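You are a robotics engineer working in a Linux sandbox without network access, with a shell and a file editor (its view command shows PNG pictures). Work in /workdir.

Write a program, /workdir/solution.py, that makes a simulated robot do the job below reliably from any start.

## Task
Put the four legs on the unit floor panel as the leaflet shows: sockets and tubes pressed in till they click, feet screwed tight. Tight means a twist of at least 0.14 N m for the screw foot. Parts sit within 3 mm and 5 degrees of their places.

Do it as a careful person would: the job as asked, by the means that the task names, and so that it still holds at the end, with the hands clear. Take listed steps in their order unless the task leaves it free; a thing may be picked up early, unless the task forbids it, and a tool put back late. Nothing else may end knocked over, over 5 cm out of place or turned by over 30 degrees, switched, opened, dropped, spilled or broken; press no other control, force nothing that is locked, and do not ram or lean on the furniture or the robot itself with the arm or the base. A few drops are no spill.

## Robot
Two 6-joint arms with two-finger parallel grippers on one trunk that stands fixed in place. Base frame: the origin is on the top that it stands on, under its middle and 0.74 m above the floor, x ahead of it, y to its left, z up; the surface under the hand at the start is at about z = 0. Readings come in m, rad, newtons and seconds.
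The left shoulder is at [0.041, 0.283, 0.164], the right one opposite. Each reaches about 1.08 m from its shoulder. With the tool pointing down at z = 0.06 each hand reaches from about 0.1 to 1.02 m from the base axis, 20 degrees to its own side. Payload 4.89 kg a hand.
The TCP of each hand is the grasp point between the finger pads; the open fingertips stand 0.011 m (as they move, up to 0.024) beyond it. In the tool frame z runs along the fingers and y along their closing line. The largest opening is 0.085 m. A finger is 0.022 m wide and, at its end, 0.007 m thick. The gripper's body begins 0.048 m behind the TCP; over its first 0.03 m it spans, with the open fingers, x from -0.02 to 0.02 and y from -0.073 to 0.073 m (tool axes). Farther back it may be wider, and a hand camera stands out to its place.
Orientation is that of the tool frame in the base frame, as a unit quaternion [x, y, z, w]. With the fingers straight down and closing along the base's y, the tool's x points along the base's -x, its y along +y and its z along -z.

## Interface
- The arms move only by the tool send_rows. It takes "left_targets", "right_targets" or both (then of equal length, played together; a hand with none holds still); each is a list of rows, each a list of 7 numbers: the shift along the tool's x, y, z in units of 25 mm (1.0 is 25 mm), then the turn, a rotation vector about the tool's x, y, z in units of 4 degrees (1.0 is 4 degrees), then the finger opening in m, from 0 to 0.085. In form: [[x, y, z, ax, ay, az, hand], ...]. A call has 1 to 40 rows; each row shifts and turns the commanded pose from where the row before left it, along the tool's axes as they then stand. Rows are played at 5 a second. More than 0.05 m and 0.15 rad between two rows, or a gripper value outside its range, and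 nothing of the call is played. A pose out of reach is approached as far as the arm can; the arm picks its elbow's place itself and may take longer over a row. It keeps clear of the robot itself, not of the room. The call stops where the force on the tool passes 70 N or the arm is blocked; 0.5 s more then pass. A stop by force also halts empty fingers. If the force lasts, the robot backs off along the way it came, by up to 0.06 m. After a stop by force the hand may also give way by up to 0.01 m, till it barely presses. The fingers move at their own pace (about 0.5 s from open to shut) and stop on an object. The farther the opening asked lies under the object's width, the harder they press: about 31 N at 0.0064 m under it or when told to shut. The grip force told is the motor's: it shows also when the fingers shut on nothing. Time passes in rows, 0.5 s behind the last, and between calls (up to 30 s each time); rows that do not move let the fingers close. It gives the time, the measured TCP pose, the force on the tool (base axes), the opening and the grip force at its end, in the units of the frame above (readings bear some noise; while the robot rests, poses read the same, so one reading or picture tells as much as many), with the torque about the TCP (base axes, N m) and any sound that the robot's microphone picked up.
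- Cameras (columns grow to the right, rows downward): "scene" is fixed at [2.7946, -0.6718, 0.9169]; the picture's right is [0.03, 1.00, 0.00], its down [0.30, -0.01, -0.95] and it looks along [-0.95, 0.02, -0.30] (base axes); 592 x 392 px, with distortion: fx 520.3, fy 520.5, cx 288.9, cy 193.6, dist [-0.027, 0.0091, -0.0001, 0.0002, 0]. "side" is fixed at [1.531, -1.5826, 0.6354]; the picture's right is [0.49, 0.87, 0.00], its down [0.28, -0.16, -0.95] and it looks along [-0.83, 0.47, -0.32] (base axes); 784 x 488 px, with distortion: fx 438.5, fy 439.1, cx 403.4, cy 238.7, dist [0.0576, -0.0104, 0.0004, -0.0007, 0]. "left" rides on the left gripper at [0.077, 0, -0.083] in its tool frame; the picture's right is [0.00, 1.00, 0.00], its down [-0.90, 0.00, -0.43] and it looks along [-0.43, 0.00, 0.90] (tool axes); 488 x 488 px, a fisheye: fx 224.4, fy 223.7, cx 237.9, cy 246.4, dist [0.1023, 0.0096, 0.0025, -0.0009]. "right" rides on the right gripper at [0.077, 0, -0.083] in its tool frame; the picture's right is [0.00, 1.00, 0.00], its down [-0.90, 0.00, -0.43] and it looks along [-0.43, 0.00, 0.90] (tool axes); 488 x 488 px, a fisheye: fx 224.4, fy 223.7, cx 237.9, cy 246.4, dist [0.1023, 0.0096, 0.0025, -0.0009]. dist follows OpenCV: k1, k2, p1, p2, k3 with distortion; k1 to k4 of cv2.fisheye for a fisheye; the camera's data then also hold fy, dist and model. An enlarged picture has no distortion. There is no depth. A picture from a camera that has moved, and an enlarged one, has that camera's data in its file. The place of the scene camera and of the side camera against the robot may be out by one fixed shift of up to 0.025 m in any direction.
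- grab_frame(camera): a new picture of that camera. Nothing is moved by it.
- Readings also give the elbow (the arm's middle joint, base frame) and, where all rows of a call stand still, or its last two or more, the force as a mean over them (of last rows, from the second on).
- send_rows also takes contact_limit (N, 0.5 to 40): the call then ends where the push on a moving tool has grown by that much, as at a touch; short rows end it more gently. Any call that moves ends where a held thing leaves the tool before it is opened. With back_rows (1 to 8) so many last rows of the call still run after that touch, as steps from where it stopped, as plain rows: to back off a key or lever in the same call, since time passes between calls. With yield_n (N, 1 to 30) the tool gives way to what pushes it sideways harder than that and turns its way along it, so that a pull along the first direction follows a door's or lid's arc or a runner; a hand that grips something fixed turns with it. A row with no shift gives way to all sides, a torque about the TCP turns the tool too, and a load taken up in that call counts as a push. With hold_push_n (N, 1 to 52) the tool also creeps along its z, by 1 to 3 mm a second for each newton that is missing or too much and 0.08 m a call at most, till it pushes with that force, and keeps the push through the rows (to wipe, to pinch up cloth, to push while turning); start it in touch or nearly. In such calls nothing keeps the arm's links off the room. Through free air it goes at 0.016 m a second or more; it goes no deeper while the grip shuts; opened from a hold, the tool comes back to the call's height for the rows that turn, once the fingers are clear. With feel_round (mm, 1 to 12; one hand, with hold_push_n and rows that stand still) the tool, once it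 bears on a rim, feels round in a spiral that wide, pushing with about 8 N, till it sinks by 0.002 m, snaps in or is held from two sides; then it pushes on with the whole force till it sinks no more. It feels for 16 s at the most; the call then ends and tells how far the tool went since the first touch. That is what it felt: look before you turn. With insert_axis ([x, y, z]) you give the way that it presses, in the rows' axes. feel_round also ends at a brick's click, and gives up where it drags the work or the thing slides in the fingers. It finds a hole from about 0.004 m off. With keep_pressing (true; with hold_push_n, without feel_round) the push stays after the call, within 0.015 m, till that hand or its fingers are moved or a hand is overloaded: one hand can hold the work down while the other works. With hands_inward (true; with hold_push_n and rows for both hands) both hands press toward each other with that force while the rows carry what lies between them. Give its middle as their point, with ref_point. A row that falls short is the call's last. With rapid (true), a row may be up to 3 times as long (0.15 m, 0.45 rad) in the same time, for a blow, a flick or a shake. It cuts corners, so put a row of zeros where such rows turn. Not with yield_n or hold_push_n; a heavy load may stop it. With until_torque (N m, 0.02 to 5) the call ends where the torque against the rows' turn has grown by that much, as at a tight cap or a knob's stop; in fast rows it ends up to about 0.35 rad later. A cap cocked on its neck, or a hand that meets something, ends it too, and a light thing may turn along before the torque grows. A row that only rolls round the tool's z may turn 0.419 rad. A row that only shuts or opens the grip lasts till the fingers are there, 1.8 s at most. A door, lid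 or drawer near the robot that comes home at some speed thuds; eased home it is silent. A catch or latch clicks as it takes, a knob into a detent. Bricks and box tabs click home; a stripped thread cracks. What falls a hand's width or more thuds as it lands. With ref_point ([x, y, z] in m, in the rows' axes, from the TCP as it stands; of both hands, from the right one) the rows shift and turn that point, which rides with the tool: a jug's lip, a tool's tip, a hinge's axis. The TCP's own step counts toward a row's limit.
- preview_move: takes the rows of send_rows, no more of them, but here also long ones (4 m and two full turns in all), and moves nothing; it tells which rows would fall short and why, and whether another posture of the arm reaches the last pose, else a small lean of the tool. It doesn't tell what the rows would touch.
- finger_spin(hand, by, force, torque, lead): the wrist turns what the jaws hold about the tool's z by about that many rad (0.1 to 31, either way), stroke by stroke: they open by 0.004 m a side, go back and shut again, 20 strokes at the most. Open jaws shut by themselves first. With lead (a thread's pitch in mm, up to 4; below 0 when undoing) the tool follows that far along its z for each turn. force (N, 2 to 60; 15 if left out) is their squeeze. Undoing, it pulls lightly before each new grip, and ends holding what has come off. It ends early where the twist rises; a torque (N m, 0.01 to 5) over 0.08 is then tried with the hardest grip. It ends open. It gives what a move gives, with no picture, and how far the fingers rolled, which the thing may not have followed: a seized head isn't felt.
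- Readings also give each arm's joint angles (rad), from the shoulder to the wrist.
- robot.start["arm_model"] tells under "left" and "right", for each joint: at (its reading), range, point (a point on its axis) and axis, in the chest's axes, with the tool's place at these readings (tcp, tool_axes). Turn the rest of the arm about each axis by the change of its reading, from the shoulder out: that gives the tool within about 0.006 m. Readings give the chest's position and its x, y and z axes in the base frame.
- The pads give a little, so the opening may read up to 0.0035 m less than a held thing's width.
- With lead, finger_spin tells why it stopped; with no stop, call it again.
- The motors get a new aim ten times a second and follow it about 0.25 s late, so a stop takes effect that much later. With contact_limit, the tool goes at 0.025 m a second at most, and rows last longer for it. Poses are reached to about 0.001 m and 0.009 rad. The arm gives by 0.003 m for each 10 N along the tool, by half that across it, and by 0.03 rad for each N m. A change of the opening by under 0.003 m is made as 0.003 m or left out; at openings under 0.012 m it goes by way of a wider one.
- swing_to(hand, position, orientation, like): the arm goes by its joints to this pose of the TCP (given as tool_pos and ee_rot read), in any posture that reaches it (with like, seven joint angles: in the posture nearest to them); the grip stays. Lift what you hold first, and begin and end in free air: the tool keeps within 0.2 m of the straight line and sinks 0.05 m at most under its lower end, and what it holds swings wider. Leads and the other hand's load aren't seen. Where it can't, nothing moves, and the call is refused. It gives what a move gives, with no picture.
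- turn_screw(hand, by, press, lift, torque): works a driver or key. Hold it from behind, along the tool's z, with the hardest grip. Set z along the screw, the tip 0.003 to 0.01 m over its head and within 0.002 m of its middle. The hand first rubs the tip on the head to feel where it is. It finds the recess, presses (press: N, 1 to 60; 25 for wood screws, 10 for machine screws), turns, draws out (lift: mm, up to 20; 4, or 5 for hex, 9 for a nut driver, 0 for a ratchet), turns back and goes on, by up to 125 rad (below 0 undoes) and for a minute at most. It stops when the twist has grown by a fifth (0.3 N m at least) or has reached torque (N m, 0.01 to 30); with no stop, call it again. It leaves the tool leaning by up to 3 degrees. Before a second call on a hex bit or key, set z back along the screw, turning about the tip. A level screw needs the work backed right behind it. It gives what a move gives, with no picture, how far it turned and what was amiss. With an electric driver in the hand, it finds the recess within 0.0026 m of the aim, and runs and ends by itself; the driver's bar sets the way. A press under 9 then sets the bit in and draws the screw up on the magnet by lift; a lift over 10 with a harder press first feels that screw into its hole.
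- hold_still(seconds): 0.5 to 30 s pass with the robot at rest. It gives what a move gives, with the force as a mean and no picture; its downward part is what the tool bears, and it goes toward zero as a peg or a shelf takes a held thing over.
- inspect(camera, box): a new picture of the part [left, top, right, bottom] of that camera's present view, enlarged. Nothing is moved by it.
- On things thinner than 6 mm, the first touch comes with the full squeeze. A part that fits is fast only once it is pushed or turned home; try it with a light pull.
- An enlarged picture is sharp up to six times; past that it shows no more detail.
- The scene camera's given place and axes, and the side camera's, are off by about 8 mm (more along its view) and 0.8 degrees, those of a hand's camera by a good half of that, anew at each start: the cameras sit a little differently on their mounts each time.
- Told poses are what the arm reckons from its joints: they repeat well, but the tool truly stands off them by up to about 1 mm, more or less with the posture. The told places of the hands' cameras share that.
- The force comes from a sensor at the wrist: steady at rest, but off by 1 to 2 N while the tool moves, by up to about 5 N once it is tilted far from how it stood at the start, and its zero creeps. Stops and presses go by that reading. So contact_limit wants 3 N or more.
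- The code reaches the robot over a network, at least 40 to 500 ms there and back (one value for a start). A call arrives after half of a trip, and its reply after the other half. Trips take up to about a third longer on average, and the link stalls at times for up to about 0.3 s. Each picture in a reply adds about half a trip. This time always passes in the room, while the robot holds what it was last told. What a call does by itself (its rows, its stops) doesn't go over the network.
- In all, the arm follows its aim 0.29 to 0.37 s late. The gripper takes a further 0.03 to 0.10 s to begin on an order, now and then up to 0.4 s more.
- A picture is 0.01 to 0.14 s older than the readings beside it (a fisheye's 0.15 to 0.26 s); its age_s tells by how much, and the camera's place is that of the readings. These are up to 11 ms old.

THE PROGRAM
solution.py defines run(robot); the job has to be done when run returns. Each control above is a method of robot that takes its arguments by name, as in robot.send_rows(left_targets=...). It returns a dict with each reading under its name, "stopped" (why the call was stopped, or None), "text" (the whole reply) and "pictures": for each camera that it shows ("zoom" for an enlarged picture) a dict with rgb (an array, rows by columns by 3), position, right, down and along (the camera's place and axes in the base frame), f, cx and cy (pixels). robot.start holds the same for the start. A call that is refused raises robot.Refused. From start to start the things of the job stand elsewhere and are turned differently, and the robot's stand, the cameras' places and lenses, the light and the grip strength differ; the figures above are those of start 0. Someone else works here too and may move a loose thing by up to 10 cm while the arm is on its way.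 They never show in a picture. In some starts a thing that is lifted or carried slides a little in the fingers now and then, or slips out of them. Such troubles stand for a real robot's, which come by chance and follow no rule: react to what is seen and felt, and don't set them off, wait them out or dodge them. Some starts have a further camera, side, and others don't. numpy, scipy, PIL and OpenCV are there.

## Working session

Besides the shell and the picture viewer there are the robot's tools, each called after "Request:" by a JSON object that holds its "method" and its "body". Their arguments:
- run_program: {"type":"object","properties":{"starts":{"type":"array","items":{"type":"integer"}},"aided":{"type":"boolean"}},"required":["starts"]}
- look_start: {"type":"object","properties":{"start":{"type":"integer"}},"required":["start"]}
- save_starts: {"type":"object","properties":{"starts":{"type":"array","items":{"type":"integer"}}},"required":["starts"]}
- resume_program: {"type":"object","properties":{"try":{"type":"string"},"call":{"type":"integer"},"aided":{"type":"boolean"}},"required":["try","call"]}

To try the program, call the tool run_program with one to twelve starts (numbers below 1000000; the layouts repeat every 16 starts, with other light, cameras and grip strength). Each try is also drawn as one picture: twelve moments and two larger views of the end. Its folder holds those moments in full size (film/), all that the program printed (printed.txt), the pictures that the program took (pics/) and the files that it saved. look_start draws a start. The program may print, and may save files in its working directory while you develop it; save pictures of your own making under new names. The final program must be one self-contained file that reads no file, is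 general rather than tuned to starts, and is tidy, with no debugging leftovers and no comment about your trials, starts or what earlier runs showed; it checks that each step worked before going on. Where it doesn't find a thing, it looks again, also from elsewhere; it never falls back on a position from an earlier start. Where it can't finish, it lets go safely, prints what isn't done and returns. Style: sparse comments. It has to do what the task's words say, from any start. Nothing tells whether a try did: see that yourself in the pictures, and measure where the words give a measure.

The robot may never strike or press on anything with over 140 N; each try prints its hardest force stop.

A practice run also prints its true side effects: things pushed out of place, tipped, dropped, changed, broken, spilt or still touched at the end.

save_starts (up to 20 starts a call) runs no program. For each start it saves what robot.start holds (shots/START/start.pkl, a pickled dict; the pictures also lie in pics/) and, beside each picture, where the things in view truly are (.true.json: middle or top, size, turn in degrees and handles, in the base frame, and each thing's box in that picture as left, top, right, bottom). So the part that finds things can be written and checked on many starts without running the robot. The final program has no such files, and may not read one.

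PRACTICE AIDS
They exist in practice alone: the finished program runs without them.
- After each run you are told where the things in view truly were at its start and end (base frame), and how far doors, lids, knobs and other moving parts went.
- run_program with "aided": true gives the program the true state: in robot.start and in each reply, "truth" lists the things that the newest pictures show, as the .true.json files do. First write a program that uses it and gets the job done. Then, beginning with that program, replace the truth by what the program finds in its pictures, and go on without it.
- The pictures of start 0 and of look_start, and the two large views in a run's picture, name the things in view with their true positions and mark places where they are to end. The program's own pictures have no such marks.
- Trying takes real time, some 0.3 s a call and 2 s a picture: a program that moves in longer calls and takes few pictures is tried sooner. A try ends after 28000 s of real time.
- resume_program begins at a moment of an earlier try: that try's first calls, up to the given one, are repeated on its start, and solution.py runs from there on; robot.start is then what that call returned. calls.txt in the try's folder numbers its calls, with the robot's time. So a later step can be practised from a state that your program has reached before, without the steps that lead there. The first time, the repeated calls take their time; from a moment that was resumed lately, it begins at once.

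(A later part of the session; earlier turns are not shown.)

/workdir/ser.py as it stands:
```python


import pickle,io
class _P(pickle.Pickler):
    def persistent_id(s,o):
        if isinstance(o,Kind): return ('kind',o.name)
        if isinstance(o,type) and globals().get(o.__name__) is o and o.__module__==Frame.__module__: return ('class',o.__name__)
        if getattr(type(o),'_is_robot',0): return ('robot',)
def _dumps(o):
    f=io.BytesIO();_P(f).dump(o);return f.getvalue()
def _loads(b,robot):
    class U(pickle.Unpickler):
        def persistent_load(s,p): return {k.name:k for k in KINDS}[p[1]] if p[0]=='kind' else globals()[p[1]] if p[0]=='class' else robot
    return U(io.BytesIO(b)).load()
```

```bash
cd /workdir && md5sum solution.py v/final_candidate.py && wc -l src/*.py && cat mk.sh && ls runs | tail -20
```

```text
e1c8fd42a1ced63b19e479400255107e  solution.py
e1c8fd42a1ced63b19e479400255107e  v/final_candidate.py
  187 src/a_geometry.py
  208 src/b_things.py
  222 src/c_vision.py
  137 src/d_arm.py
   75 src/e_route.py
  266 src/f_bench.py
  235 src/g_plan.py
  344 src/h_job.py
 1674 total
#!/bin/bash
# mk.sh : final | mk.sh dbg [state.pkl|-] [hook.py]
cd /workdir && cat src/*.py ser.py > lib.py && cat src/*.py > solution.py
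if [ -n "$1" ]; then cat ser.py dbg.py >> solution.py
  if [ -n "$2" ] && [ "$2" != - ]; then echo "_STATE='$(base64 -w0 $2)'" >> solution.py; fi
  if [ -n "$3" ]; then cat $3 >> solution.py; fi
fi
python3 -c "import solution" && cat src/*.py | wc -l
055_start200
055_start201
055_start202
055_start205
056_start4000
056_start4001
056_start4002
056_start4003
056_start4004
056_start4005
056_start4006
056_start4007
057_start4008
057_start4009
057_start4010
057_start4011
057_start4012
057_start4013
057_start4014
057_start4015
```

```bash
cd /workdir && cat src/h_job.py
```

```text
# ---------------------------------------------------------------- the job

TIGHT = 0.2      # N m; the task asks for 0.14
PATIENCE = 12    # setbacks in a row


class Job(Planner):
    def __init__(self, robot):
        super().__init__(robot)
        self.explored = False
        self.in_doubt = False   # whether to look round before going on
        self.reassured = False  # whether the last step was such a look
        self.plan = None        # how the part in hand was taken
        self.tight = set()
        self.displaced = {}     # where the stands belong that have been slid aside

    def use(self, arm):
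        self.park(self.other(arm))
        self.working = arm

    def go(self, arm, goal):
        if not self.travel(arm, goal):
            raise Trouble(f"no free way for the {arm.hand} arm")

    def reach(self, arm, goal, what, slack=0.0):
        arm.move(goal, stride=0.005, contact_limit=6)
        if arm.stopped and np.linalg.norm(arm.tool.origin - goal.origin) > slack:
            raise Trouble(f"the fingers met something on their way to the {what}")

    def let_go(self, arm):
        arm.held = None
        arm.fingers(min(arm.width + ROOM, WIDE_OPEN))
        arm.move(backed(arm.tool, STAND_OFF))

    def pick(self, plan):
        arm, part, kind = plan.arm, plan.part, plan.part.kind
        self.use(arm)
        arm.opening = opening_for(part)
        self.failed_grips.append(plan.tool)
        for _ in range(3):
            self.go(arm, backed(plan.tool, LOOK_FROM))
            seen, share = self.refit(part, [self.look(arm)], (10, 7, 5, 3, 2))
            unmoved = np.linalg.norm(seen.origin - part.origin) < 0.005
            if not share > (0.4 if unmoved and part.fallen else 0.55):
                self.loose.remove(part)
                raise Trouble(f"the {kind.name} isn't where it was")
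            if not (unmoved and part.fallen):   # many views have placed a fallen part
                part.origin = seen.origin
            if unmoved:
                break
        arm.move(backed(plan.tool, LOOK_FROM - 0.02))
        self.reach(arm, plan.tool, kind.name, slack=0.013 * part.fallen)
        arm.fingers(0)
        self.loose.remove(part)
        if arm.width < kind.width - 0.005 or (arm.width > kind.width + 0.005 and abs(plan.lean) <= LEANS[-1]):
            raise Trouble(f"the fingers didn't close on the {kind.name}")
        self.failed_grips.pop()
        self.plan, arm.held = plan, arm.tool.seeing(replace(part, sunk=0))
        arm.held.origin[1] = 0
        arm.move(arm.tool.nudged(lift(part)), stride=0.012)

    def lay(self, plan):
        """Sets the part in hand down where the plan would take it from."""
        self.go(plan.arm, plan.tool.nudged(lift(plan.part)))
        plan.arm.move(plan.tool.nudged(-0.008 * UP), stride=0.003, contact_limit=4)
        self.let_go(plan.arm)
        self.in_doubt = True

    def nudge(self, part, arm, start, end):
        self.use(arm)
        arm.opening = 0
        self.go(arm, backed(start, STAND_OFF))
        self.loose.remove(part)
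        self.reach(arm, start, part.kind.name)
        arm.move(end, stride=0.003, contact_limit=4)
        arm.move(arm.tool.nudged(0.01 * unit(start.origin - end.origin)))
        arm.move(backed(arm.tool, STAND_OFF))
        raise Trouble(f"the {part.kind.name} lay where no grip takes it, and has been pushed aside")

    def hover(self, arm, place):
        """Goes to place(), which rides with the panel, and looks whether the panel is still there."""
        for _ in range(3):
            goal = place()
            self.go(arm, goal)
            view = self.look(arm)
            if not self.find_panel([view]) and not self.reassured:
                break
            if np.linalg.norm(place().origin - goal.origin) < 0.008:
                return view
        raise Trouble("the panel doesn't show where it was")

    def check_hold(self, arm, view, thoroughly):
        """Corrects for a part that has slid down in the fingers or, if thoroughly, turned; tells whether it shows."""
        part, (x, y, _) = arm.tool.carrying(arm.held), arm.tool.axes.T
        freedom = [np.r_[0.02 * part.axes[:, 2], 0, 0, 0], np.r_[0.002 * y, 0, 0, 0]]
        freedom += [np.r_[0.01 * x, 0, 0, 0], np.r_[0, 0, 0, 0.1 * y]] * thoroughly
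        guesses = (part.nudged(-share * part.length * part.axes[:, 2]) for share in (0, 0.15, 0.3))
        finds = [fitted(guess, [view], np.array(freedom).T, (10, 6, 4, 3), self.parts(), slack=2) for guess in guesses]
        seen = next(iter(best_first(finds, SEEN)), None)
        if seen and (thoroughly or seen.origin[2] < part.origin[2] - 0.004):
            arm.held = arm.tool.seeing(seen)
            arm.held.origin[1] = 0
        return bool(seen)

    def insert(self, arm):
        kind, again = arm.held.kind, self.plan.attempts > 0
        for hole in sorted(self.open_holes(kind), key=lambda n: n != self.plan.hole):
            costs, spins = self.putting(arm, kind, hole, arm.held.seeing(TCP))
            if costs.min() < np.inf:
                break
        else:
            self.lay(self.plan)
            raise Trouble(f"no hole is within reach of the {arm.hand} hand")
        spin = SPINS[np.argmin(costs + 0.05 * np.abs(spins - arm.joints[5]))]

        def at(height):
            return spun(upright(kind, self.hole(hole), height), spin).carrying(arm.held.seeing(TCP))

        view = self.hover(arm, lambda: at(kind.mouth + STAND_OFF))
        shows, weight = self.check_hold(arm, view, thoroughly=again), arm.pull
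        self.plan.attempts += 1
        arm.move(at(kind.mouth + 0.4 * arm.held.length))
        arm.move(at(kind.home - 0.01), stride=0.002, contact_limit=5)
        if arm.stopped and self.seat(arm, weight, at_any_height=again and shows):
            self.legs[hole].append(kind)
            return self.let_go(arm)
        arm.move(at(kind.mouth + STAND_OFF), stride=0.01)
        if self.plan.attempts > 2 or self.plan.part.fallen:
            self.failed_grips.append(self.plan.tool)
            self.lay(self.plan)
        raise Trouble(f"the {kind.name} doesn't go in")

    def seat(self, arm, weight, at_any_height):
        """From the first touch on: feels for the hole and presses till the part clicks; a foot has only to enter."""
        kind, clicks, down = arm.held.kind, arm.clicks, (-UP @ arm.tool.axes).tolist()

        def entered():
            height = arm.tool.placed(arm.held.origin)[2]
            return kind.home + 0.002 < height < kind.mouth - 0.012 if kind is FOOT else height < kind.mouth - 0.005

        for search in {}, {"feel_round": 4}:
            if at_any_height or not entered():
                arm.wait(6, hold_push_n=8, insert_axis=down, **search)
        if kind is FOOT:
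            return entered()
        for push in 24, 32:
            if arm.clicks == clicks and (at_any_height or entered()):
                arm.wait(8, hold_push_n=push, insert_axis=down)
        return arm.clicks > clicks or self.resists_a_pull(arm, weight)

    def resists_a_pull(self, arm, weight):
        for _ in range(12):
            arm.move(arm.tool.nudged(0.002 * UP))
            if arm.pull - weight > 5:
                return True
        return False

    def screw(self, hole):
        """Turns a foot down stroke by stroke, till its twist says that it is tight."""
        choices = [(arm, *self.putting(arm, FOOT, hole, grip(FOOT, 0))) for arm in self.arms]
        arm, costs, spins = max(choices, key=lambda c: 0.2 * (c[0] is self.working) - np.minimum(c[1], 5).mean())
        if np.isfinite(costs).mean() < 0.7:
            raise Trouble("no hand can turn the foot")
        self.use(arm)
        sense = MIRROR[arm.hand][1]
        spin = SPINS[np.argmin(np.where(np.isfinite(costs), spins * sense, 9))]

        def at(height):
            return spun(upright(FOOT, self.hole(hole), height), spin).carrying(grip(FOOT, 0))

        arm.opening = FOOT.width + ROOM
        self.hover(arm, lambda: at(FOOT.home + STAND_OFF))
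        arm.move(at(FOOT.home + 0.04))
        self.reach(arm, at(FOOT.home + 0.004), "foot")
        for _ in range(8):
            if self.stroke(arm, hole, sense):
                break
            arm.fingers(FOOT.width + 0.012)
            arm.roll(-2.8 - arm.joints[5] * sense, 0.35)
        else:
            raise Trouble("the foot doesn't come tight")
        self.let_go(arm)
        if abs(self.feel_height(arm) - upright(FOOT, UP, FOOT.home).length - FOOT.home) > 0.004:
            raise Trouble("the foot is stiff, but not down")
        self.tight.add(hole)

    def stroke(self, arm, hole, sense):
        """Grips the foot and turns it as far as the wrist goes; tells whether it has come tight."""
        zero = arm.steady_twist()
        arm.fingers(0)
        if arm.width < TUBE.width + 0.005:
            self.legs[hole].remove(FOOT)
        if abs(arm.width - FOOT.width) > 0.005:
            raise Trouble("the fingers didn't close on the foot")
        arm.roll(min(2.2 - arm.joints[5] * sense, 5.2), 0.135, hold_push_n=4, until_torque=0.08)
        stiff = bool(arm.stopped)
        for step in range(24):
            twist = arm.steady_twist() - zero
            if twist > TIGHT:
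                return True
            if (twist < 0.05 and not (stiff and step < 8)) or arm.joints[5] * sense > 2.88:
                break
            arm.roll(0.04, 0.04)
        return False

    def feel_height(self, arm):
        """Touches what is under the hand with the shut fingertips, and gives its height."""
        above = arm.tool
        arm.fingers(0.02)
        arm.move(above.nudged(-STAND_OFF * UP), stride=0.003, contact_limit=4)
        height = arm.tool.origin[2] - fingertip(arm.width)
        arm.move(above)
        return height

    def slide(self, n, goal):
        """Slides a stand to the goal by a corner of its sheet."""
        for arm in self.working, self.other(self.working):
            self.park(arm, clear_of=np.vstack([stand.balls() for stand in self.stands[n].way_to(goal)]))
        choice = self.sliding(self.stands[n], goal)
        if not choice:
            raise Trouble("no hand can slide the leaflet")
        arm, held_by = choice
        self.use(arm)
        arm.opening = 2 * ROOM
        self.go(arm, backed(self.stands[n].carrying(held_by), STAND_OFF))
        self.follow_stands([self.look(arm)])
        self.go(arm, backed(self.stands[n].carrying(held_by), STAND_OFF))
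        self.reach(arm, self.stands[n].carrying(held_by), "leaflet")
        arm.fingers(0)
        arm.move(goal.carrying(held_by), stride=0.005, contact_limit=15)
        moved = arm.tool.carrying(held_by.seeing(TCP))
        self.stands[n] = level(Stand, moved.yaw).nudged(moved.origin * FLAT)
        arm.fingers(2 * ROOM)
        arm.move(backed(arm.tool, STAND_OFF))
        self.follow_stands(self.look_round(arm, self.panel.origin, 0.32))
        if np.linalg.norm(self.stands[n].origin - goal.origin) > 0.025:
            raise Trouble("the leaflet didn't slide to its place")

    def fit(self, kind):
        """Fits one more part, or does what that needs first."""
        if self.working.held:
            return self.insert(self.working)
        plans = self.plans(kind)
        blocked = [plan.part for plan in plans if not plan.arm]
        for part in blocked:
            take, lay = self.turning(part) if part.fallen else (None, None)
            if take:
                self.pick(take)
                return self.lay(lay)
        room = blocked and self.making_room()
        if room:
            self.displaced.setdefault(room[0], self.stands[room[0]])
            return self.slide(*room)
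        for part in blocked:
            if stroke := part.fallen and self.nudging(part):
                return self.nudge(part, *stroke)
        if len(blocked) == len(plans):
            raise Trouble(f"no {kind.name} is within reach")
        self.pick(min((plan for plan in plans if plan.arm), key=lambda plan: (not plan.part.fallen, plan.cost)))
        self.insert(self.working)

    def put_stands_back(self):
        for n, home in list(self.displaced.items()):
            if np.linalg.norm(self.stands[n].origin - home.origin) > 0.02:
                self.slide(n, home)
            del self.displaced[n]

    def back_off(self, arm):
        hemmed_in = arm.short
        if not arm.held:
            arm.fingers(min(arm.width + ROOM, WIDE_OPEN))
        if arm.tool.origin[2] < 0.22 or arm.leaning:
            pose = raised(arm.hand, arm.tool.pose, arm.tool.origin[2] + 0.05)
            arm.follow(line(arm.hand, arm.tool.pose, pose, 0.005), contact_limit=10)
        if hemmed_in:
            arm.move(arm.tool.nudged(MIRROR[arm.hand] * [0, -0.04, 0]), stride=0.005, contact_limit=6)

    def step(self):
        slack = [n for n, leg in enumerate(self.legs) if FOOT in leg and n not in self.tight]
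        if not self.explored:
            self.explore()
            self.explored, self.in_doubt = True, any(map(self.missing, KINDS))
        elif self.in_doubt:
            for arm in self.arms:
                if arm is self.working or arm.short or arm.leaning:
                    self.back_off(arm)
            self.survey(self.working.tool.origin * FLAT)
            self.in_doubt = False
        elif slack:
            self.screw(slack[0])
        elif len(self.tight) < 4:
            self.fit(KINDS[min(map(len, self.legs))])
        else:
            self.put_stands_back()

    def progress(self):
        return sum(map(len, self.legs)) + len(self.tight)

    def undone(self):
        counts = [(f"legs without their {kind.name}", len(self.open_holes(kind))) for kind in KINDS]
        counts += [("feet not tight", 4 - len(self.tight)), ("leaflets not put back", len(self.displaced))]
        return [f"{what}: {count}" for what, count in counts if count]

    def work(self):
        setbacks = 0
        for _ in range(150):
            before, surveying = self.progress(), self.in_doubt
            try:
                self.step()
            except Trouble as trouble:
                print(trouble)
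                setbacks += 1
                self.in_doubt = self.explored
            except Lost as loss:
                print(loss)
                return
            self.reassured = surveying
            if self.progress() > before:
                setbacks = 0
            if setbacks > PATIENCE or not self.undone():
                return

    def leave(self):
        """Lets go of everything and takes the hands out of the way."""
        chores = [partial(self.back_off, self.working), self.put_stands_back]
        chores += [partial(self.park, arm) for arm in self.arms]
        if self.working.held:
            chores.insert(0, partial(self.lay, self.plan))
        for chore in chores:
            try:
                chore()
            except Trouble as trouble:
                print(trouble)


def run(robot):
    job = Job(robot)
    try:
        job.work()
    finally:
        job.leave()
        print("not done: " + "; ".join(job.undone()) if job.undone() else "done")
```

```bash
cd /workdir && cat src/g_plan.py
```

```text
# ---------------------------------------------------------------- choosing hand and grip

SPINS = np.radians(np.arange(0, 360, 15))
LEANS = np.radians([0, 15, 25, 35, 45, 60])
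TURNING_LEANS = np.radians([45, -45, 70, -70, 90, -90, 120, -120, 135, -135, 180])
ROOM = 0.022        # the fingers open so much wider than a part
STAND_OFF = 0.07    # a part is aimed from so far above its hole
LOOK_FROM = 0.1     # and looked at from so far before it is taken
CARRY = 0.07        # the height of its lowest point on the way
NUDGE = 0.05        # how far a part is pushed that no grip takes
TCP = Frame(np.zeros(3), np.eye(3))


def grip(kind, lean, along=0.0):
    """The tool in a part's frame."""
    axes = tool_axes([0, 0, 0, 0, lean, 0])
    corner = 0.008 * abs(np.cos(lean)) + 0.011 * abs(np.sin(lean))
    pad = kind.held_from + corner if abs(lean) < 2 else kind.profile[-1][2] - corner - 0.003
    return Frame((pad + along) * UP - (fingertip(kind.width) - 0.008) * axes[:, 2], axes)


def stand_grips():
    """The tool in a stand's frame, pinching the sheet at an upper corner."""
    along, up = unit(Stand.sides)
    for corner, slant, flip in itertools.product(Stand.corners[2:], np.radians([20, 30, 40, 50, 65]), (1, -1)):
        outward = np.sign(corner[0]) * along
        y, z = flip * Stand.normal, -np.cos(slant) * up - np.sin(slant) * outward
        yield Frame(corner - 0.02 * (up + outward) - 0.012 * z, np.stack([np.cross(y, z), y, z], 1))


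def spun(part, angle):
    return part.nudged(0, angle * part.axes[:, 2])


def backed(tool, by):
    return tool.nudged(-by * tool.axes[:, 2])


def lift(part):
    return max(CARRY - part.bottom, 0.035) * UP


def opening_for(part):
    return part.kind.width + (ROOM / 2 if part.fallen and part.kind is TUBE else ROOM)


def likeness(tool, other):
    off = tool.seeing(other)
    return np.exp(10 * (np.abs(np.diag(off.axes)).sum() - 3) - np.sum((off.origin / 0.015) ** 2))


def effort(arm, choices, opening, obstacles, pans, least=0.008):
    """For each choice (a list of tool frames) a cost for how tight, far and tilted it is, and the wrist's spin."""
    q = joint_angles(arm.hand, [tool.pose for choice in choices for tool in choice], spare=True)
    tilt = np.arccos(np.clip([-choice[0].axes[2, 2] for choice in choices], -1, 1))
    q[np.repeat(tilt > 1.25, len(choices[0])) | (q[:, 0] < pans[0]) | (q[:, 0] > pans[1])] = np.nan
    room = clearance(arm.hand, q, gripper_balls(opening), obstacles).reshape(len(choices), -1).min(1)
    elbow, spin = np.nan_to_num(q[::len(choices[0]), [2, 5]].T)
    costs = 30 * np.maximum(0.025 - room, 0) + np.maximum(0.9 - elbow, 0) + 0.05 * spin**2 + 2 * tilt**2
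    return np.where(room > least, costs + 500 * np.maximum(0.008 - room, 0), np.inf), spin


@dataclass
class Plan:
    part: Part
    cost: float = np.inf
    arm: Arm = None
    spin: float = 0.0
    lean: float = 0.0
    along: float = 0.0
    hole: int = 0
    attempts: int = 0

    @property
    def tool(self):
        return spun(self.part, self.spin).carrying(grip(self.part.kind, self.lean, self.along))


class Planner(Bench):
    def __init__(self, robot):
        super().__init__(robot)
        self.working = self.arms[0]
        self.failed_grips, self.swings = [], {}

    def surroundings(self, arm, but=()):
        return self.obstacles(arm, but, once_parked=True)

    def all_but(self, part):
        things = [thing.balls() for thing in self.stands + self.parts() if thing is not part]
        return np.vstack([MAST, *PEDESTAL.values(), *things])

    def pans(self, arm):
        """How far the stands let the shoulder turn."""
        key = arm, arm.joints[0], *self.stands
        if key not in self.swings:
            self.swings[key] = swing(arm.hand, arm.joints[0], np.vstack([stand.balls() for stand in self.stands]))
        return self.swings[key]

    def ground(self, part):
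        """What a part lies on and beside, set low, since the fingertips may go down till they touch it."""
        span = np.arange(-0.06, 0.061, 0.01)
        points = part.middle * FLAT + grid(span, span, [0])
        on_panel = np.all(np.abs(self.panel.local(points)) <= Panel.half + UP, 1)
        points[:, 2] = np.maximum(part.bottom, Panel.top[2] * on_panel)
        points = np.vstack([points, *self.relief])
        return balls(points[np.linalg.norm(points - part.middle, axis=1) < 0.15] - 0.022 * UP, 0.01)

    def taking(self, arm, part, lean, along=0.0, instead_of=None):
        tools = [spun(part, spin).carrying(grip(part.kind, lean, along)) for spin in SPINS]
        choices = [[tool, backed(tool, 0.04), backed(tool, LOOK_FROM), tool.nudged(lift(part))] for tool in tools]
        obstacles = np.vstack([self.surroundings(arm, but=[part, instead_of])] + [self.ground(part)] * part.fallen)
        least = 0.004 if part.fallen else 0.008
        costs, spins = effort(arm, choices, opening_for(part), obstacles, self.pans(arm), least)
        failures = np.array([sum(likeness(failed, tool) for failed in self.failed_grips) for tool in tools])
        return np.where(failures < 1.5, costs + 3 * failures, np.inf), spins

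    def putting(self, arm, kind, hole, held_by, but=()):
        tools = [spun(upright(kind, self.hole(hole), kind.home), spin).carrying(held_by) for spin in SPINS]
        above = (kind.mouth - kind.home + STAND_OFF) * UP
        choices = [[tool, backed(tool, STAND_OFF), tool.nudged(above)] for tool in tools]
        costs, spins = effort(arm, choices, kind.width + ROOM, self.surroundings(arm, but), self.pans(arm))
        others = [part for part in self.loose if part not in but]
        taken = any(np.linalg.norm((part.middle - self.hole(hole)) * FLAT) < 0.035 for part in others)
        return costs + (np.inf if taken else 0), spins

    def plans(self, kind):
        """One plan for each loose part of a kind, each to a hole of its own, with as little lean as will do."""
        parts, holes = [part for part in self.loose if part.kind is kind], self.open_holes(kind)
        fallen = [part for part in parts if part.fallen]
        best = {(part, hole): Plan(part) for part in parts for hole in holes}
        for size in LEANS:
            for arm, lean in itertools.product(self.arms, {-size, size}):
                puts = {hole: self.putting(arm, kind, hole, grip(kind, lean), but=fallen) for hole in holes}
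                extra = 0.3 * (lean > 0) + 0.3 * (arm is not self.working)
                for part in parts:
                    take, take_spin = self.taking(arm, part, lean)
                    for hole, (put, put_spin) in puts.items():
                        costs = take + (put + 0.05 * np.abs(take_spin[:, None] - put_spin)).min(1) + extra
                        costs += 2 * np.sum((part.middle - self.hole(hole))[:2] ** 2)
                        if costs.min() < best[part, hole].cost:
                            best[part, hole] = Plan(part, costs.min(), arm, SPINS[costs.argmin()], lean, hole=hole)
            orders = itertools.permutations(holes, len(parts))
            matches = ([best[pair] for pair in zip(parts, order)] for order in orders)
            plans = min(matches, key=lambda plans: sum(min(plan.cost, 100) for plan in plans))
            if all(plan.arm for plan in plans) and not fallen:
                break
        return plans

    def turning(self, part):
        """How to take a part that lies badly, and how to lay it down so that it can be fitted from there.

        Where one such move won't do, the first brings it into the open.
        """
        def cheapest(place, arm, lean, along=0.0):
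            costs = self.taking(arm, place, lean, along, instead_of=part)[0]
            return Plan(place, costs.min(), arm, SPINS[costs.argmin()], lean, along)

        def fits(arm, lean):
            puts = (self.putting(arm, kind, hole, grip(kind, lean), but=[part]) for hole in self.open_holes(kind))
            return any(costs.min() < np.inf for costs, _ in puts)

        kind, under = part.kind, part.middle * FLAT + part.bottom * UP
        fitting = [(arm, lean) for arm in self.arms for lean in np.radians([45, -45]) if fits(arm, lean)]
        grips = itertools.product(self.arms, TURNING_LEANS, (0, -0.024, -0.045, 0.022) if kind is TUBE else [0])
        takes = [cheapest(part, *way) for way in grips if way[2] == 0 or abs(way[1]) < 2]
        takes = sorted((take for take in takes if take.cost < np.inf), key=lambda take: take.cost)[:6]
        others = self.all_but(part)
        flats = [self.panel.placed(Panel.top), *self.racks]
        options = []
        for n, spot in enumerate([*flats, under, *(under + 0.06 * ring(4))] if takes else []):
            detour = 20 + n if n < len(flats) and np.linalg.norm(spot - under) > 0.04 else np.inf
            for laid in (way.nudged(spot - way.bottom * UP) for way in tumbled(kind, [90, 180])):
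                if gap(laid.balls(), np.vstack([others, self.ground(laid)])) > 0.005:
                    later = min([detour, *(cheapest(laid, *way).cost for way in fitting)])
                    lays = [(take, cheapest(laid, take.arm, take.lean, take.along)) for take in takes if later < np.inf]
                    options += [(take.cost + lay.cost + later, take, lay) for take, lay in lays if lay.cost < np.inf]
            if any(cost < 8 for cost, *_ in options):
                break
        return min(options, key=lambda option: option[0], default=(0, None, None))[1:]

    def nudging(self, part):
        """An arm, and from where to where its shut fingers push a fallen part into the open; or None."""
        others, ground, options = self.all_but(part), self.ground(part), []
        slants = grid([0], [0], [0], SPINS[::2], [0, -0.5, 0.5], [0, -0.5, 0.5])
        for arm, way in itertools.product(self.arms, ring(12)):
            pushed = [part.nudged(by * way).balls() for by in np.linspace(0, NUDGE, 6)]
            rooms = np.array([gap(body, others) for body in pushed])
            if rooms.min() < min(rooms[0] - 0.002, 0.005) or gap(pushed[-1], ground) < 0.005:
                continue
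            tip = part.middle + (dot(pushed[0][:, :3] - part.middle, way).min() - 0.026) * way
            starts = [backed(Frame(tip, axes), fingertip(0) - 0.005) for axes in tool_axes(slants)]
            choices = [[start, start.nudged((NUDGE + 0.01) * way), backed(start, STAND_OFF)] for start in starts]
            obstacles = np.vstack([self.surroundings(arm, but=[part]), ground + [0, 0, 0.012, 0]])
            costs = effort(arm, choices, 0, obstacles, self.pans(arm), least=0.002)[0]
            gain = 100 * min(rooms[-1], 0.06) + 1.5 * dot(way, unit(self.panel.origin - part.middle))
            options.append((costs.min() - gain, arm, *choices[costs.argmin()][:2]))
        cost, *stroke = min(options, key=lambda option: option[0], default=[np.inf])
        return stroke if cost < np.inf else None

    def sliding(self, stand, goal):
        """The arm and the grip with most room to slide a stand to the goal, or None."""
        def room(arm, held_by):
            rooms = []
            for now in stand.way_to(goal):
                tool, sheet = now.carrying(held_by), now.balls()
                beyond_grip = sheet[np.linalg.norm(sheet[:, :3] - tool.origin, axis=1) > 0.07]
                obstacles = np.vstack([self.surroundings(arm, but=[stand]), beyond_grip])
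                q = joint_angles(arm.hand, [tool.pose, backed(tool, STAND_OFF).pose], spare=True)
                rooms.append(clearance(arm.hand, q, gripper_balls(2 * ROOM), obstacles).min())
                rooms.append(gap(sheet, self.other(arm).parked) + 0.003)
            return min(rooms)

        best = max(itertools.product(self.arms, stand_grips()), key=lambda choice: room(*choice))
        return best if room(*best) > 0.008 else None

    def out_of_reach(self):
        return sum(not plan.arm for kind in KINDS for plan in self.plans(kind))

    def making_room(self):
        """Which stand to slide where, along its sheet, to bring most parts within reach; or None."""
        fewest, best = self.out_of_reach(), None
        fixed = [MAST, *PEDESTAL.values(), balls(self.panel.placed(Panel.edge), 0)]
        fixed += [balls(part.middle * FLAT, 0.06) for part in self.loose]
        for by, (n, stand) in itertools.product([0.09, -0.09, 0.18, -0.18, 0.24, -0.24], enumerate(self.stands[:])):
            goal = stand.nudged(stand.axes @ [by, 0.1 * abs(by), 0])
            others = [other.balls() for other in self.stands if other is not stand]
            if fewest and gap(goal.balls(), np.vstack(fixed + others)) > 0.005 and self.sliding(stand, goal):
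                self.stands[n] = replace(goal, doubt=0.014)
                count = self.out_of_reach()
                self.stands[n] = stand
                if count < fewest:
                    fewest, best = count, (n, goal)
        return best
```

```bash
cd /workdir && cat runs/057_start4011/printed.txt; ls runs/057_start4011 | head; cat dbg.py; cat rp.py
```

```text
the socket has left the right hand
the socket has left the right hand
the socket has left the right hand
the tube has left the right hand
no hand can turn the foot
no hand can turn the foot
no hand can turn the foot
no hand can turn the foot
no hand can turn the foot
no hand can turn the foot
no hand can turn the foot
no hand can turn the foot
no hand can turn the foot
done
calls.txt
film
film.png
pics
printed.txt
solution.py


# ======== development wrapper (not part of the final program)
import time,traceback,builtins,base64
np.set_printoptions(suppress=True,precision=4,linewidth=200)
class _R:
    _is_robot=1
    def __init__(s,r): s.r=r;s.start=r.start;s.Refused=r.Refused;s.n=0;s.t=0;s.truth=None;s.last=r.start;s.pics=0
    def __getattr__(s,name):
        def call(**k):
            o=getattr(s.r,name)(**k);s.n+=1;s.t=o.get('time_s',s.t)
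            if name in('grab_frame','inspect'): s.truth=o.get('truth');s.pics+=1
            if 'left_tool_pos' in o: s.last=o
            opts={a:b for a,b in k.items() if 'targets' not in a and a!='insert_axis'}
            if name=='send_rows' and ((opts and opts!={'contact_limit':6}) or o['stopped'] or 'heard' in o['text']):
                h='left' if 'left_targets' in k else 'right'
                hd=[l.replace('tool went since the first touch','')[4:] if 'since' in l else l for l in o['text'].splitlines() if 'heard' in l or 'since the first' in l]
                st=(o['stopped'] or '');st=st[st.find(':')+2:][:36] if st else ''
                _log(f"   {h[0]} {' '.join(f'{a[:4]}={b}' for a,b in opts.items())} p={np.array(o[h+'_tool_pos'])} F={np.round(o[h+'_force'],1)} Tz={o[h+'_ft_torque'][2]} w={o[h+'_gripper_width']} {st} {hd or ''}")
            return o
        return call
_rob=None;_job=None
def _log(*a): builtins.print(f'[{_rob.n} {_rob.t:.0f}s]',*a)
def print(*a): _log('>>',*a)
def _wrap(cls,name,fmt):
    f=getattr(cls,name)
    def g(self,*a,**k):
        r=f(self,*a,**k)
        try: m=fmt(self,r,*a,**k)
        except Exception as e: m='fmt '+repr(e)
        if m: _log(name,m)
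        return r
    setattr(cls,name,g)
def _pre(cls,name,fmt):
    f=getattr(cls,name)
    def g(self,*a,**k):
        m=fmt(self,*a,**k)
        if m: _log(name,m)
        return f(self,*a,**k)
    setattr(cls,name,g)
def _saved(job,r,arm):
    names=[f.name for f in traceback.extract_stack() if f.name not in('g','_saved')]
    open(f'look_{_rob.n:04d}.pkl','wb').write(_dumps(dict(job=job,hand=arm.hand,caller=names[-1],stack=names,truth=_rob.truth,n=_rob.n,pic=_rob.pics)))
def _step(job):
    open(f'step_{_rob.n:04d}.pkl','wb').write(_dumps(dict(job=job,n=_rob.n)))
def _yaw(t): return round(float(np.degrees(t.yaw)),1)
def _true(part):
    c=[t for t in _rob.truth or [] if part.kind.name in t['name']]
    if not c: return ''
    t=min(c,key=lambda t:np.linalg.norm(np.array(t['centre'])-part.middle))
    return f"err {np.round((part.middle-t['centre'])*1000,1)} tilt {t['tilt']}"
_wrap(Bench,'look',_saved)
_pre(Job,'step',_step)
_wrap(Bench,'calibrate',lambda s,r,arm,v:f'{arm.hand} {np.round(arm.mount*1000,1)} views {len(r)}')
_wrap(Bench,'find_stands',lambda s,r,*a,**k:[(x.origin[:2],_yaw(x)) for x in s.stands])
_wrap(Bench,'find_stored',lambda s,r,*a,**k:f'missing {[s.missing(k) for k in KINDS]}')
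_wrap(Bench,'find_astray',lambda s,p,v,pl,h,**k:any(map(s.missing,KINDS)) and f'{len(v)} {np.round(pl[:2],2)} {[s.missing(k) for k in KINDS]} '+str(p and (p.kind.name,np.round(p.middle,3),np.round(p.axes[:,2],2),int(support(p,v,s.neighbours(p))),_true(p))))
_pre(Job,'pick',lambda s,p:f'{p.part.kind.name} {p.part.middle} {p.arm.hand} spin {np.degrees(p.spin):.0f} lean {np.degrees(p.lean):.0f} hole {p.hole} cost {p.cost:.2f}')
_pre(Job,'lay',lambda s,p:f'{p.part.middle} {np.round(p.part.axes[:,2],2)}')
_pre(Job,'slide',lambda s,n,g:f'{n} {g.origin}')
_pre(Job,'screw',lambda s,h:f'hole {h}')
_wrap(Job,'feel_height',lambda s,r,a:f'{r:.4f}')
_wrap(Job,'stroke',lambda s,r,a,h,se:r and f'tight Tz={a.twist}')
_pre(Bench,'survey',lambda s,p,**k:f'{p}')
_ch=Job.check_hold
def _check(s,arm,view,thoroughly):
    h=arm.held;r=_ch(s,arm,view,thoroughly)
    _log('hold',_true(arm.tool.carrying(arm.held)),'' if h is arm.held else f'corrected by {np.round((arm.held.origin-h.origin)*1000,1)} {np.round(arm.held.axes[:,2]-h.axes[:,2],3)}')
    return r
Job.check_hold=_check
_STATE=None
def _hook(job): pass
def run(robot):
    global _rob
    _rob=_R(robot)
    try:
        if _STATE:
            s=_loads(base64.b64decode(_STATE),_rob);job=s['job'];_rob.n=s['n'];job.swings={};job.reassured=False
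            for a in job.arms: a.wait()
        else: job=Job(_rob)
        _hook(job)
        job.work();job.leave();print(job.undone() or 'done')
    except Exception: builtins.print(traceback.format_exc())
    _log('end')
_l00=_log
def _log(*a):
    open('log.txt','a').write(f'[{_rob.n} {_rob.t:.0f}s] '+' '.join(map(str,a))+'\n')
    if a[0] in('>>','end'): _l00(*a)
_pre(Job,'nudge',lambda s,p,a,b,e:f'{p.middle} {a.hand} {b.pose} -> {e.origin}')
# replay saved looks offline
import pickle,glob,re,os,numpy as np,builtins
from lib import *
from lib import _loads
np.set_printoptions(suppress=True,precision=3,linewidth=200)
from tl import load
from ds import draw,save
class R:
    pic=None
    def grab_frame(self,camera): return {'pictures':{camera:self.pic}}
def states(run): return sorted(glob.glob(f'/workdir/runs/{run}/look_*.pkl'))
def state(f):
    s=_loads(open(f,'rb').read(),R());s['job'].swings={};return s
def restore(f,s=None):
    s=s or state(f);J=s['job'];arm=J.arms[s['hand']=='right'];d=os.path.dirname(f)
    pf=sorted([p for p in glob.glob(d+'/pics/*.png') if '/000_' not in p],key=lambda p:int(os.path.basename(p).split('_')[0]))
    s['file']=pf[s['pic']-1+len(pf)-len(glob.glob(d+'/look_*.pkl'))];J.robot.pic=load(s['file'])
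    w=Arm.wait;Arm.wait=lambda *a,**k:None
    v=J.look(arm);Arm.wait=w
    return J,arm,v,s
def each(run,caller,lo=0,hi=9999):
    for f in states(run):
        if lo<=int(f[-8:-4])<=hi:
            s=state(f)
            if s['caller'] in caller: yield restore(f,s)
def true(s,name,near):
    c=[t for t in s['truth'] or [] if name in t['name']]
    return min(c,key=lambda t:np.linalg.norm(np.array(t['centre'])-near)) if c else None
def with_racks(run,J):
    J0=state(sorted(glob.glob(f'/workdir/runs/{run}/step_*'))[1])['job']
    J0.racks,J0.relief=[],[];J0.map_boards();J.racks,J.relief=J0.racks,J0.relief;return J
```

```bash
cd /workdir && cat src/f_bench.py
```

```text
# ---------------------------------------------------------------- knowing where things are

PARKS = np.array([[0.33, -0.68, 0.45], [0.04, -0.23, 0.63]])
FIRST_SIGHTS = np.array([[0.15, -0.3, 0], [0.15, 0.15, 0], [0.6, 0.15, 0], [0.65, -0.35, 0]])
ALL_ROUND = (-2.4, -0.8, 0.8, 2.4)
SWEEP = grid([0.15, 0.5, 0.85], [-0.6, -0.3, 0, 0.3, 0.6], [0])
TILTS = (0, 28, 48, 68, 90, 110, 135, 180)
SEEN = 0.62   # so much of a thing's outline has to show
BERTH = 0.035   # the robot keeps its arms about so far apart


def best_first(finds, least):
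    return [thing for thing, _ in sorted((find for find in finds if find[1] > least), key=lambda find: -find[1])]


class Lost(Exception):
    """Something can't be found, however long it is looked for."""


class Bench:
    """The arms, and what their cameras have shown."""

    def __init__(self, robot):
        self.robot = robot
        self.arms = [Arm(robot, hand) for hand in ("left", "right")]
        self.panel, self.stands, self.loose = None, [], []
        self.racks, self.relief = [], []
        self.legs = [[], [], [], []]

    def other(self, arm):
        return self.arms[arm is self.arms[0]]

    def hole(self, index):
        return self.panel.placed(Panel.holes[index])

    def open_holes(self, kind):
        return [n for n, leg in enumerate(self.legs) if kind not in leg]

    def fitted_parts(self, panel):
        holes = panel.placed(Panel.holes)
        return [upright(kind, hole, kind.home) for hole, leg in zip(holes, self.legs) for kind in leg]

    def parts(self):
        return self.loose + (self.fitted_parts(self.panel) if self.panel else [])

    def in_hand(self):
        return [arm.tool.carrying(arm.held) for arm in self.arms if arm.held]

    def missing(self, kind):
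        return 4 - sum(part.kind is kind for part in self.parts() + self.in_hand())

    def obstacles(self, arm, but=(), once_parked=False):
        other = self.other(arm)
        things = [thing.balls() for thing in self.stands + self.parts() if thing not in but]
        other_arm = swollen(other.parked if once_parked else other.balls(), BERTH)
        return np.vstack([MAST, PEDESTAL[other.hand], other_arm, *things])

    def travel(self, arm, goal):
        """Takes a free way to the goal; tells whether there is one."""
        obstacles = self.obstacles(arm)
        if clearance(arm.hand, joint_angles(arm.hand, goal.pose), arm.carried(), obstacles)[0] < 0.004:
            return False
        legs = route(arm.hand, arm.tool.pose, goal.pose, arm.carried(), obstacles, loaded=bool(arm.held))
        for leg in legs or []:
            arm.follow(leg)
        return legs is not None

    def park(self, arm, clear_of=MAST):
        poses = np.c_[PARKS * MIRROR[arm.hand], np.zeros(PARKS.shape)]
        free = clearance(arm.hand, joint_angles(arm.hand, poses), arm.carried(), clear_of) > 0.005
        parks = [Frame(pose[:3], tool_axes(pose)) for pose in poses[free]]
        there = any(np.linalg.norm(park.origin - arm.tool.origin) < 0.01 for park in parks)
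        if there or any(self.travel(arm, park) for park in parks):
            arm.parked = arm.balls()

    def look(self, arm):
        arm.wait()
        picture = self.robot.grab_frame(camera=arm.hand)["pictures"][arm.hand]
        blockers = [MAST, *PEDESTAL.values(), swollen(arm.balls(), 0.002), self.other(arm).balls()]
        return View(picture, arm.tool.axes, arm.mount, np.vstack(blockers))

    def look_round(self, arm, point, height, spins=ALL_ROUND):
        """Views from above the point, or as near as the arm gets, with the wrist at each of the spins."""
        self.park(self.other(arm))
        inward = unit((SHOULDER * MIRROR[arm.hand] - point) * FLAT)
        obstacles = self.obstacles(arm)
        carried = arm.carried() if arm.held else gripper_balls(WIDE_OPEN)
        for back, up in sorted(grid([0, 0.05, 0.1, 0.2], [0, 0.05, 0.11, 0.17, 0.23]), key=sum):
            q = joint_angles(arm.hand, np.r_[point * FLAT + back * inward + (height + up) * UP, 0, 0, 0], spare=True)
            stops = [np.r_[q[0, :5], spin] for spin in spins]
            if clearance(arm.hand, np.linspace(stops[0], stops[-1], 12), carried, obstacles).min() < 0.012:
                continue
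            if self.travel(arm, tool_at(arm.hand, stops[0])):
                arm.opening = 0 if arm.held else WIDE_OPEN
                views = [self.look(arm)]
                for stop in stops[1:]:
                    arm.follow(arc(arm.hand, arm.joints, stop))
                    views.append(self.look(arm))
                return views
        return []

    def first_look(self, arm):
        """Views all over the bench, by the wrist alone, since nothing is known yet to steer round."""
        home, wrist, views = arm.joints, arm.tool.placed(-HAND * UP), []
        for target in FIRST_SIGHTS * MIRROR[arm.hand]:
            q = aimed(arm.hand, wrist, target)
            if not np.isnan(q).any():
                arm.follow(arc(arm.hand, arm.joints, q))
                views.append(self.look(arm))
        arm.follow(arc(arm.hand, arm.joints, home))
        return views

    def find_stands(self, views, slack):
        shapes = [level(Stand, yaw) for yaw in np.radians(np.arange(0, 360, 3))]
        finds = [fitted(guess.nudged(0, turn * UP), views, ON_THE_LEVEL, (10, 6, 4), slack=slack)
                 for guess in Hull(views, View.whiteness).search(shapes, 0.1, 14) for turn in (0, np.pi)]
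        self.stands = []
        for stand in best_first(finds, SEEN):
            if all(np.linalg.norm(stand.origin - known.origin) > 0.15 for known in self.stands):
                self.stands.append(stand)
        if not any(stand.origin[0] > 0 for stand in self.stands):
            raise Trouble("the leaflet is nowhere to be seen")

    def follow_stands(self, views):
        """Corrects the places of the stands that show, and looks near by for one that has been moved."""
        for n, stand in enumerate(self.stands):
            seen, share = fitted(stand, views, ON_THE_LEVEL / 3, (6, 4, 3), slack=2)
            if share < 0.45:
                shapes = [level(Stand, stand.yaw + turn) for turn in np.radians(np.arange(-30, 31, 3))]
                for guess in Hull(views, View.whiteness).search(shapes, 0.05, 14):
                    if np.linalg.norm(guess.origin - stand.origin) < 0.25 and not share > SEEN:
                        seen, share = fitted(guess, views, ON_THE_LEVEL, (10, 6, 4, 3), slack=2)
            if share > SEEN:
                self.stands[n] = seen

    def find_panel(self, views, slack=1.5):
        """Looks for the panel where it was and, if it is gone, everywhere; tells whether it has been seen."""
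        def fit(guess):
            others = self.fitted_parts(guess) + self.loose + self.in_hand() + self.stands
            return fitted(guess, views, ON_THE_LEVEL, np.maximum((10, 6, 4, 3, 2), round(slack)), others, slack)

        panel, share = fit(self.panel) if self.panel else (level(Panel, 0), 0)
        if share < SEEN and len(views) > 1:
            shapes = [level(Panel, panel.yaw + turn) for turn in np.radians(np.arange(-90, 90, 3))]
            finds = map(fit, Hull(views, View.whiteness, self.stands).search(shapes, 0.03, 3))
            panel, share = next((find for find in finds if find[1] > SEEN), (None, 0))
        if share > SEEN:
            self.panel = panel
        return share > SEEN

    def neighbours(self, part):
        near = [other for other in self.parts() if np.linalg.norm(other.middle - part.middle) < 0.2]
        return self.stands + [other for other in near if other is not part]

    def refit(self, part, views, reaches=(6, 4, 3, 2), freedom=SIDEWAYS):
        return fitted(part, views, freedom, reaches, self.neighbours(part))

    def is_free(self, part):
        """Whether a part could be there: on the bench, and not inside something else."""
        bulk = np.vstack([MAST, *PEDESTAL.values(), *(stand.balls() for stand in self.stands)])
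        apart = all(np.linalg.norm(part.middle - other.middle) > 0.026 for other in self.parts())
        above = replace(part, sunk=0).bottom > -0.007
        return above and apart and gap(balls(part.middle, 0.01), bulk) > 0

    def find_stored(self, views):
        hull = Hull(views, View.darkness, self.stands)
        shapes = [upright(kind, np.zeros(3), kind.stored) for kind in KINDS]
        guesses = [guess for shape in shapes for guess in hull.search([shape], 0.025, 24)]
        parts = [self.refit(guess, views)[0] for guess in guesses if self.is_free(guess)]
        for part in best_first([(part, support(part, views, self.stands)) for part in parts], 25):
            if self.missing(part.kind) and self.is_free(part):
                self.loose.append(part)

    def follow_parts(self, views):
        """Corrects the places of the loose parts that show, and forgets those that are gone."""
        for part in self.loose[:]:
            seen, share = self.refit(part, views)
            if share > SEEN:
                part.origin = seen.origin
            elif share < 0.5:
                self.loose.remove(part)

    def find_astray(self, views, place, half, sighted=None):
        """The missing part that shows best round a place, or None; one already sighted may be partly in shadow."""
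        near = [part for part in self.parts() if np.linalg.norm(part.middle - place) < half + 0.2]
        hull = Hull(views, View.darkness, self.stands + near, place, half)
        shapes = [part for kind in filter(self.missing, KINDS) for part in tumbled(kind, TILTS)]
        shapes += [replace(part, sunk=part.kind.sunk) for part in shapes if part.kind.sunk and part.axes[2, 2] > 0.99]
        blobs = hull.search([Blob(height * UP, np.eye(3)) for height in (0.02, 0.04, 0.06, 0.09, 0.13)], 0.04, 10)
        roughly = [max(hull.overlaid(shapes, blob.origin, 0.04), key=lambda find: find[1]) for blob in blobs]
        guesses = [guess for rough in best_first(roughly, 0.2)[:3]
                   for guess in best_first(hull.overlaid(shapes, rough.middle, 0.035), 0.2)[:6]]
        ways, due = [], 0.55 if sighted else 0.67
        for guess in filter(None, [sighted, *guesses]):
            part = self.refit(guess, views, (8, 6, 4, 3, 2), ANY_WAY)[0]
            ways.append((part, 1))
            if abs(part.axes[2, 2]) > 0.94:
                plumb = replace(part, axes=np.diag([1, *2 * [np.sign(part.axes[2, 2])]]))
                ways.append((self.refit(plumb.nudged(part.middle - plumb.middle), views, freedom=UNTURNED)[0], 1.12))
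        finds = [(part, odds * support(part, views, self.neighbours(part), due))
                 for part, odds in ways if self.is_free(part)]
        return next(iter(best_first(finds, 7)), None)

    def look_at(self, place, height):
        arms = sorted(self.arms, key=lambda arm: np.linalg.norm(arm.tool.origin - place) - bool(arm.held))
        return next(filter(None, (self.look_round(arm, place, height) for arm in arms)), [])

    def survey(self, focus):
        """Looks round the focus, then farther and farther from it, till the panel and every part are accounted for."""
        seen = False
        places = [focus, *sorted(SWEEP, key=lambda place: np.linalg.norm(place - focus))]
        for height, place in itertools.product((0.24, 0.35), places):
            views = self.look_at(place, height)
            if not views:
                continue
            self.follow_stands(views)
            seen = self.find_panel(views) or seen
            self.follow_parts(views)
            while any(map(self.missing, KINDS)) and (part := self.find_astray(views, place, 0.27)):
                closer = self.look_at(part.middle + 0.13 * unit((self.panel.origin - part.middle) * FLAT + 1e-3), 0.19)
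                part = self.find_astray(views + closer, part.middle, 0.08, sighted=part)
                if not part:
                    break
                self.loose.append(right_way_up(part, views + closer) if part.kind is TUBE else part)
            if seen and not any(map(self.missing, KINDS)):
                return
        raise Lost("nowhere to be seen: " + (", ".join(kind.name for kind in KINDS if self.missing(kind)) or "panel"))

    def calibrate(self, arm, far_views):
        """Learns how the arm's camera sits, from views round the panel, and gives those."""
        views = self.look_round(arm, self.panel.origin, 0.19)
        views += self.look_round(arm, self.panel.origin, 0.32, (1.6, 0, -1.6))
        arm.mount[:] = 0
        if views:
            self.find_panel(views[-3:], slack=6)
            self.panel = calibrate(views + far_views, self.panel, self.stands)
            shares = [fitted(self.panel, [view], ON_THE_LEVEL / 50, [3], self.stands, slack=2)[1] for view in views]
            if min(shares) > 0.75:
                return views
        raise Trouble(f"the {arm.hand} camera gets no good view of the panel")

    def map_boards(self):
        """Each parts board bears a rack of sockets or feet and the pegs of two tubes."""
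        sockets, tubes, feet = ([part for part in self.loose if part.kind is kind] for kind in KINDS)
        for parts in filter(None, (sockets, feet)):
            rack = block(parts, 0.018, parts[0].kind.stored + parts[0].kind.sunk)
            beside = [tube for tube in tubes if np.linalg.norm(tube.origin - rack.mean(0)) < 0.2]
            pegs = [tube.placed(0.025 * UP) for tube in beside]
            self.racks.append(rack.mean(0))
            self.relief += [block(parts + beside, 0.065, TUBE.stored), rack, *pegs]

    def explore(self):
        for arm in self.arms:
            arm.stand_up()
        left, right = map(self.first_look, self.arms)
        self.find_stands(left + right, slack=4)
        if not self.find_panel(left + right, slack=4):
            raise Trouble("the panel is nowhere to be seen")
        views = left + right + self.calibrate(self.arms[1], right) + self.calibrate(self.arms[0], left)
        self.find_stands(views, slack=2)
        self.find_stored(views)
        self.map_boards()
        for arm in self.arms:
            self.park(arm)
```

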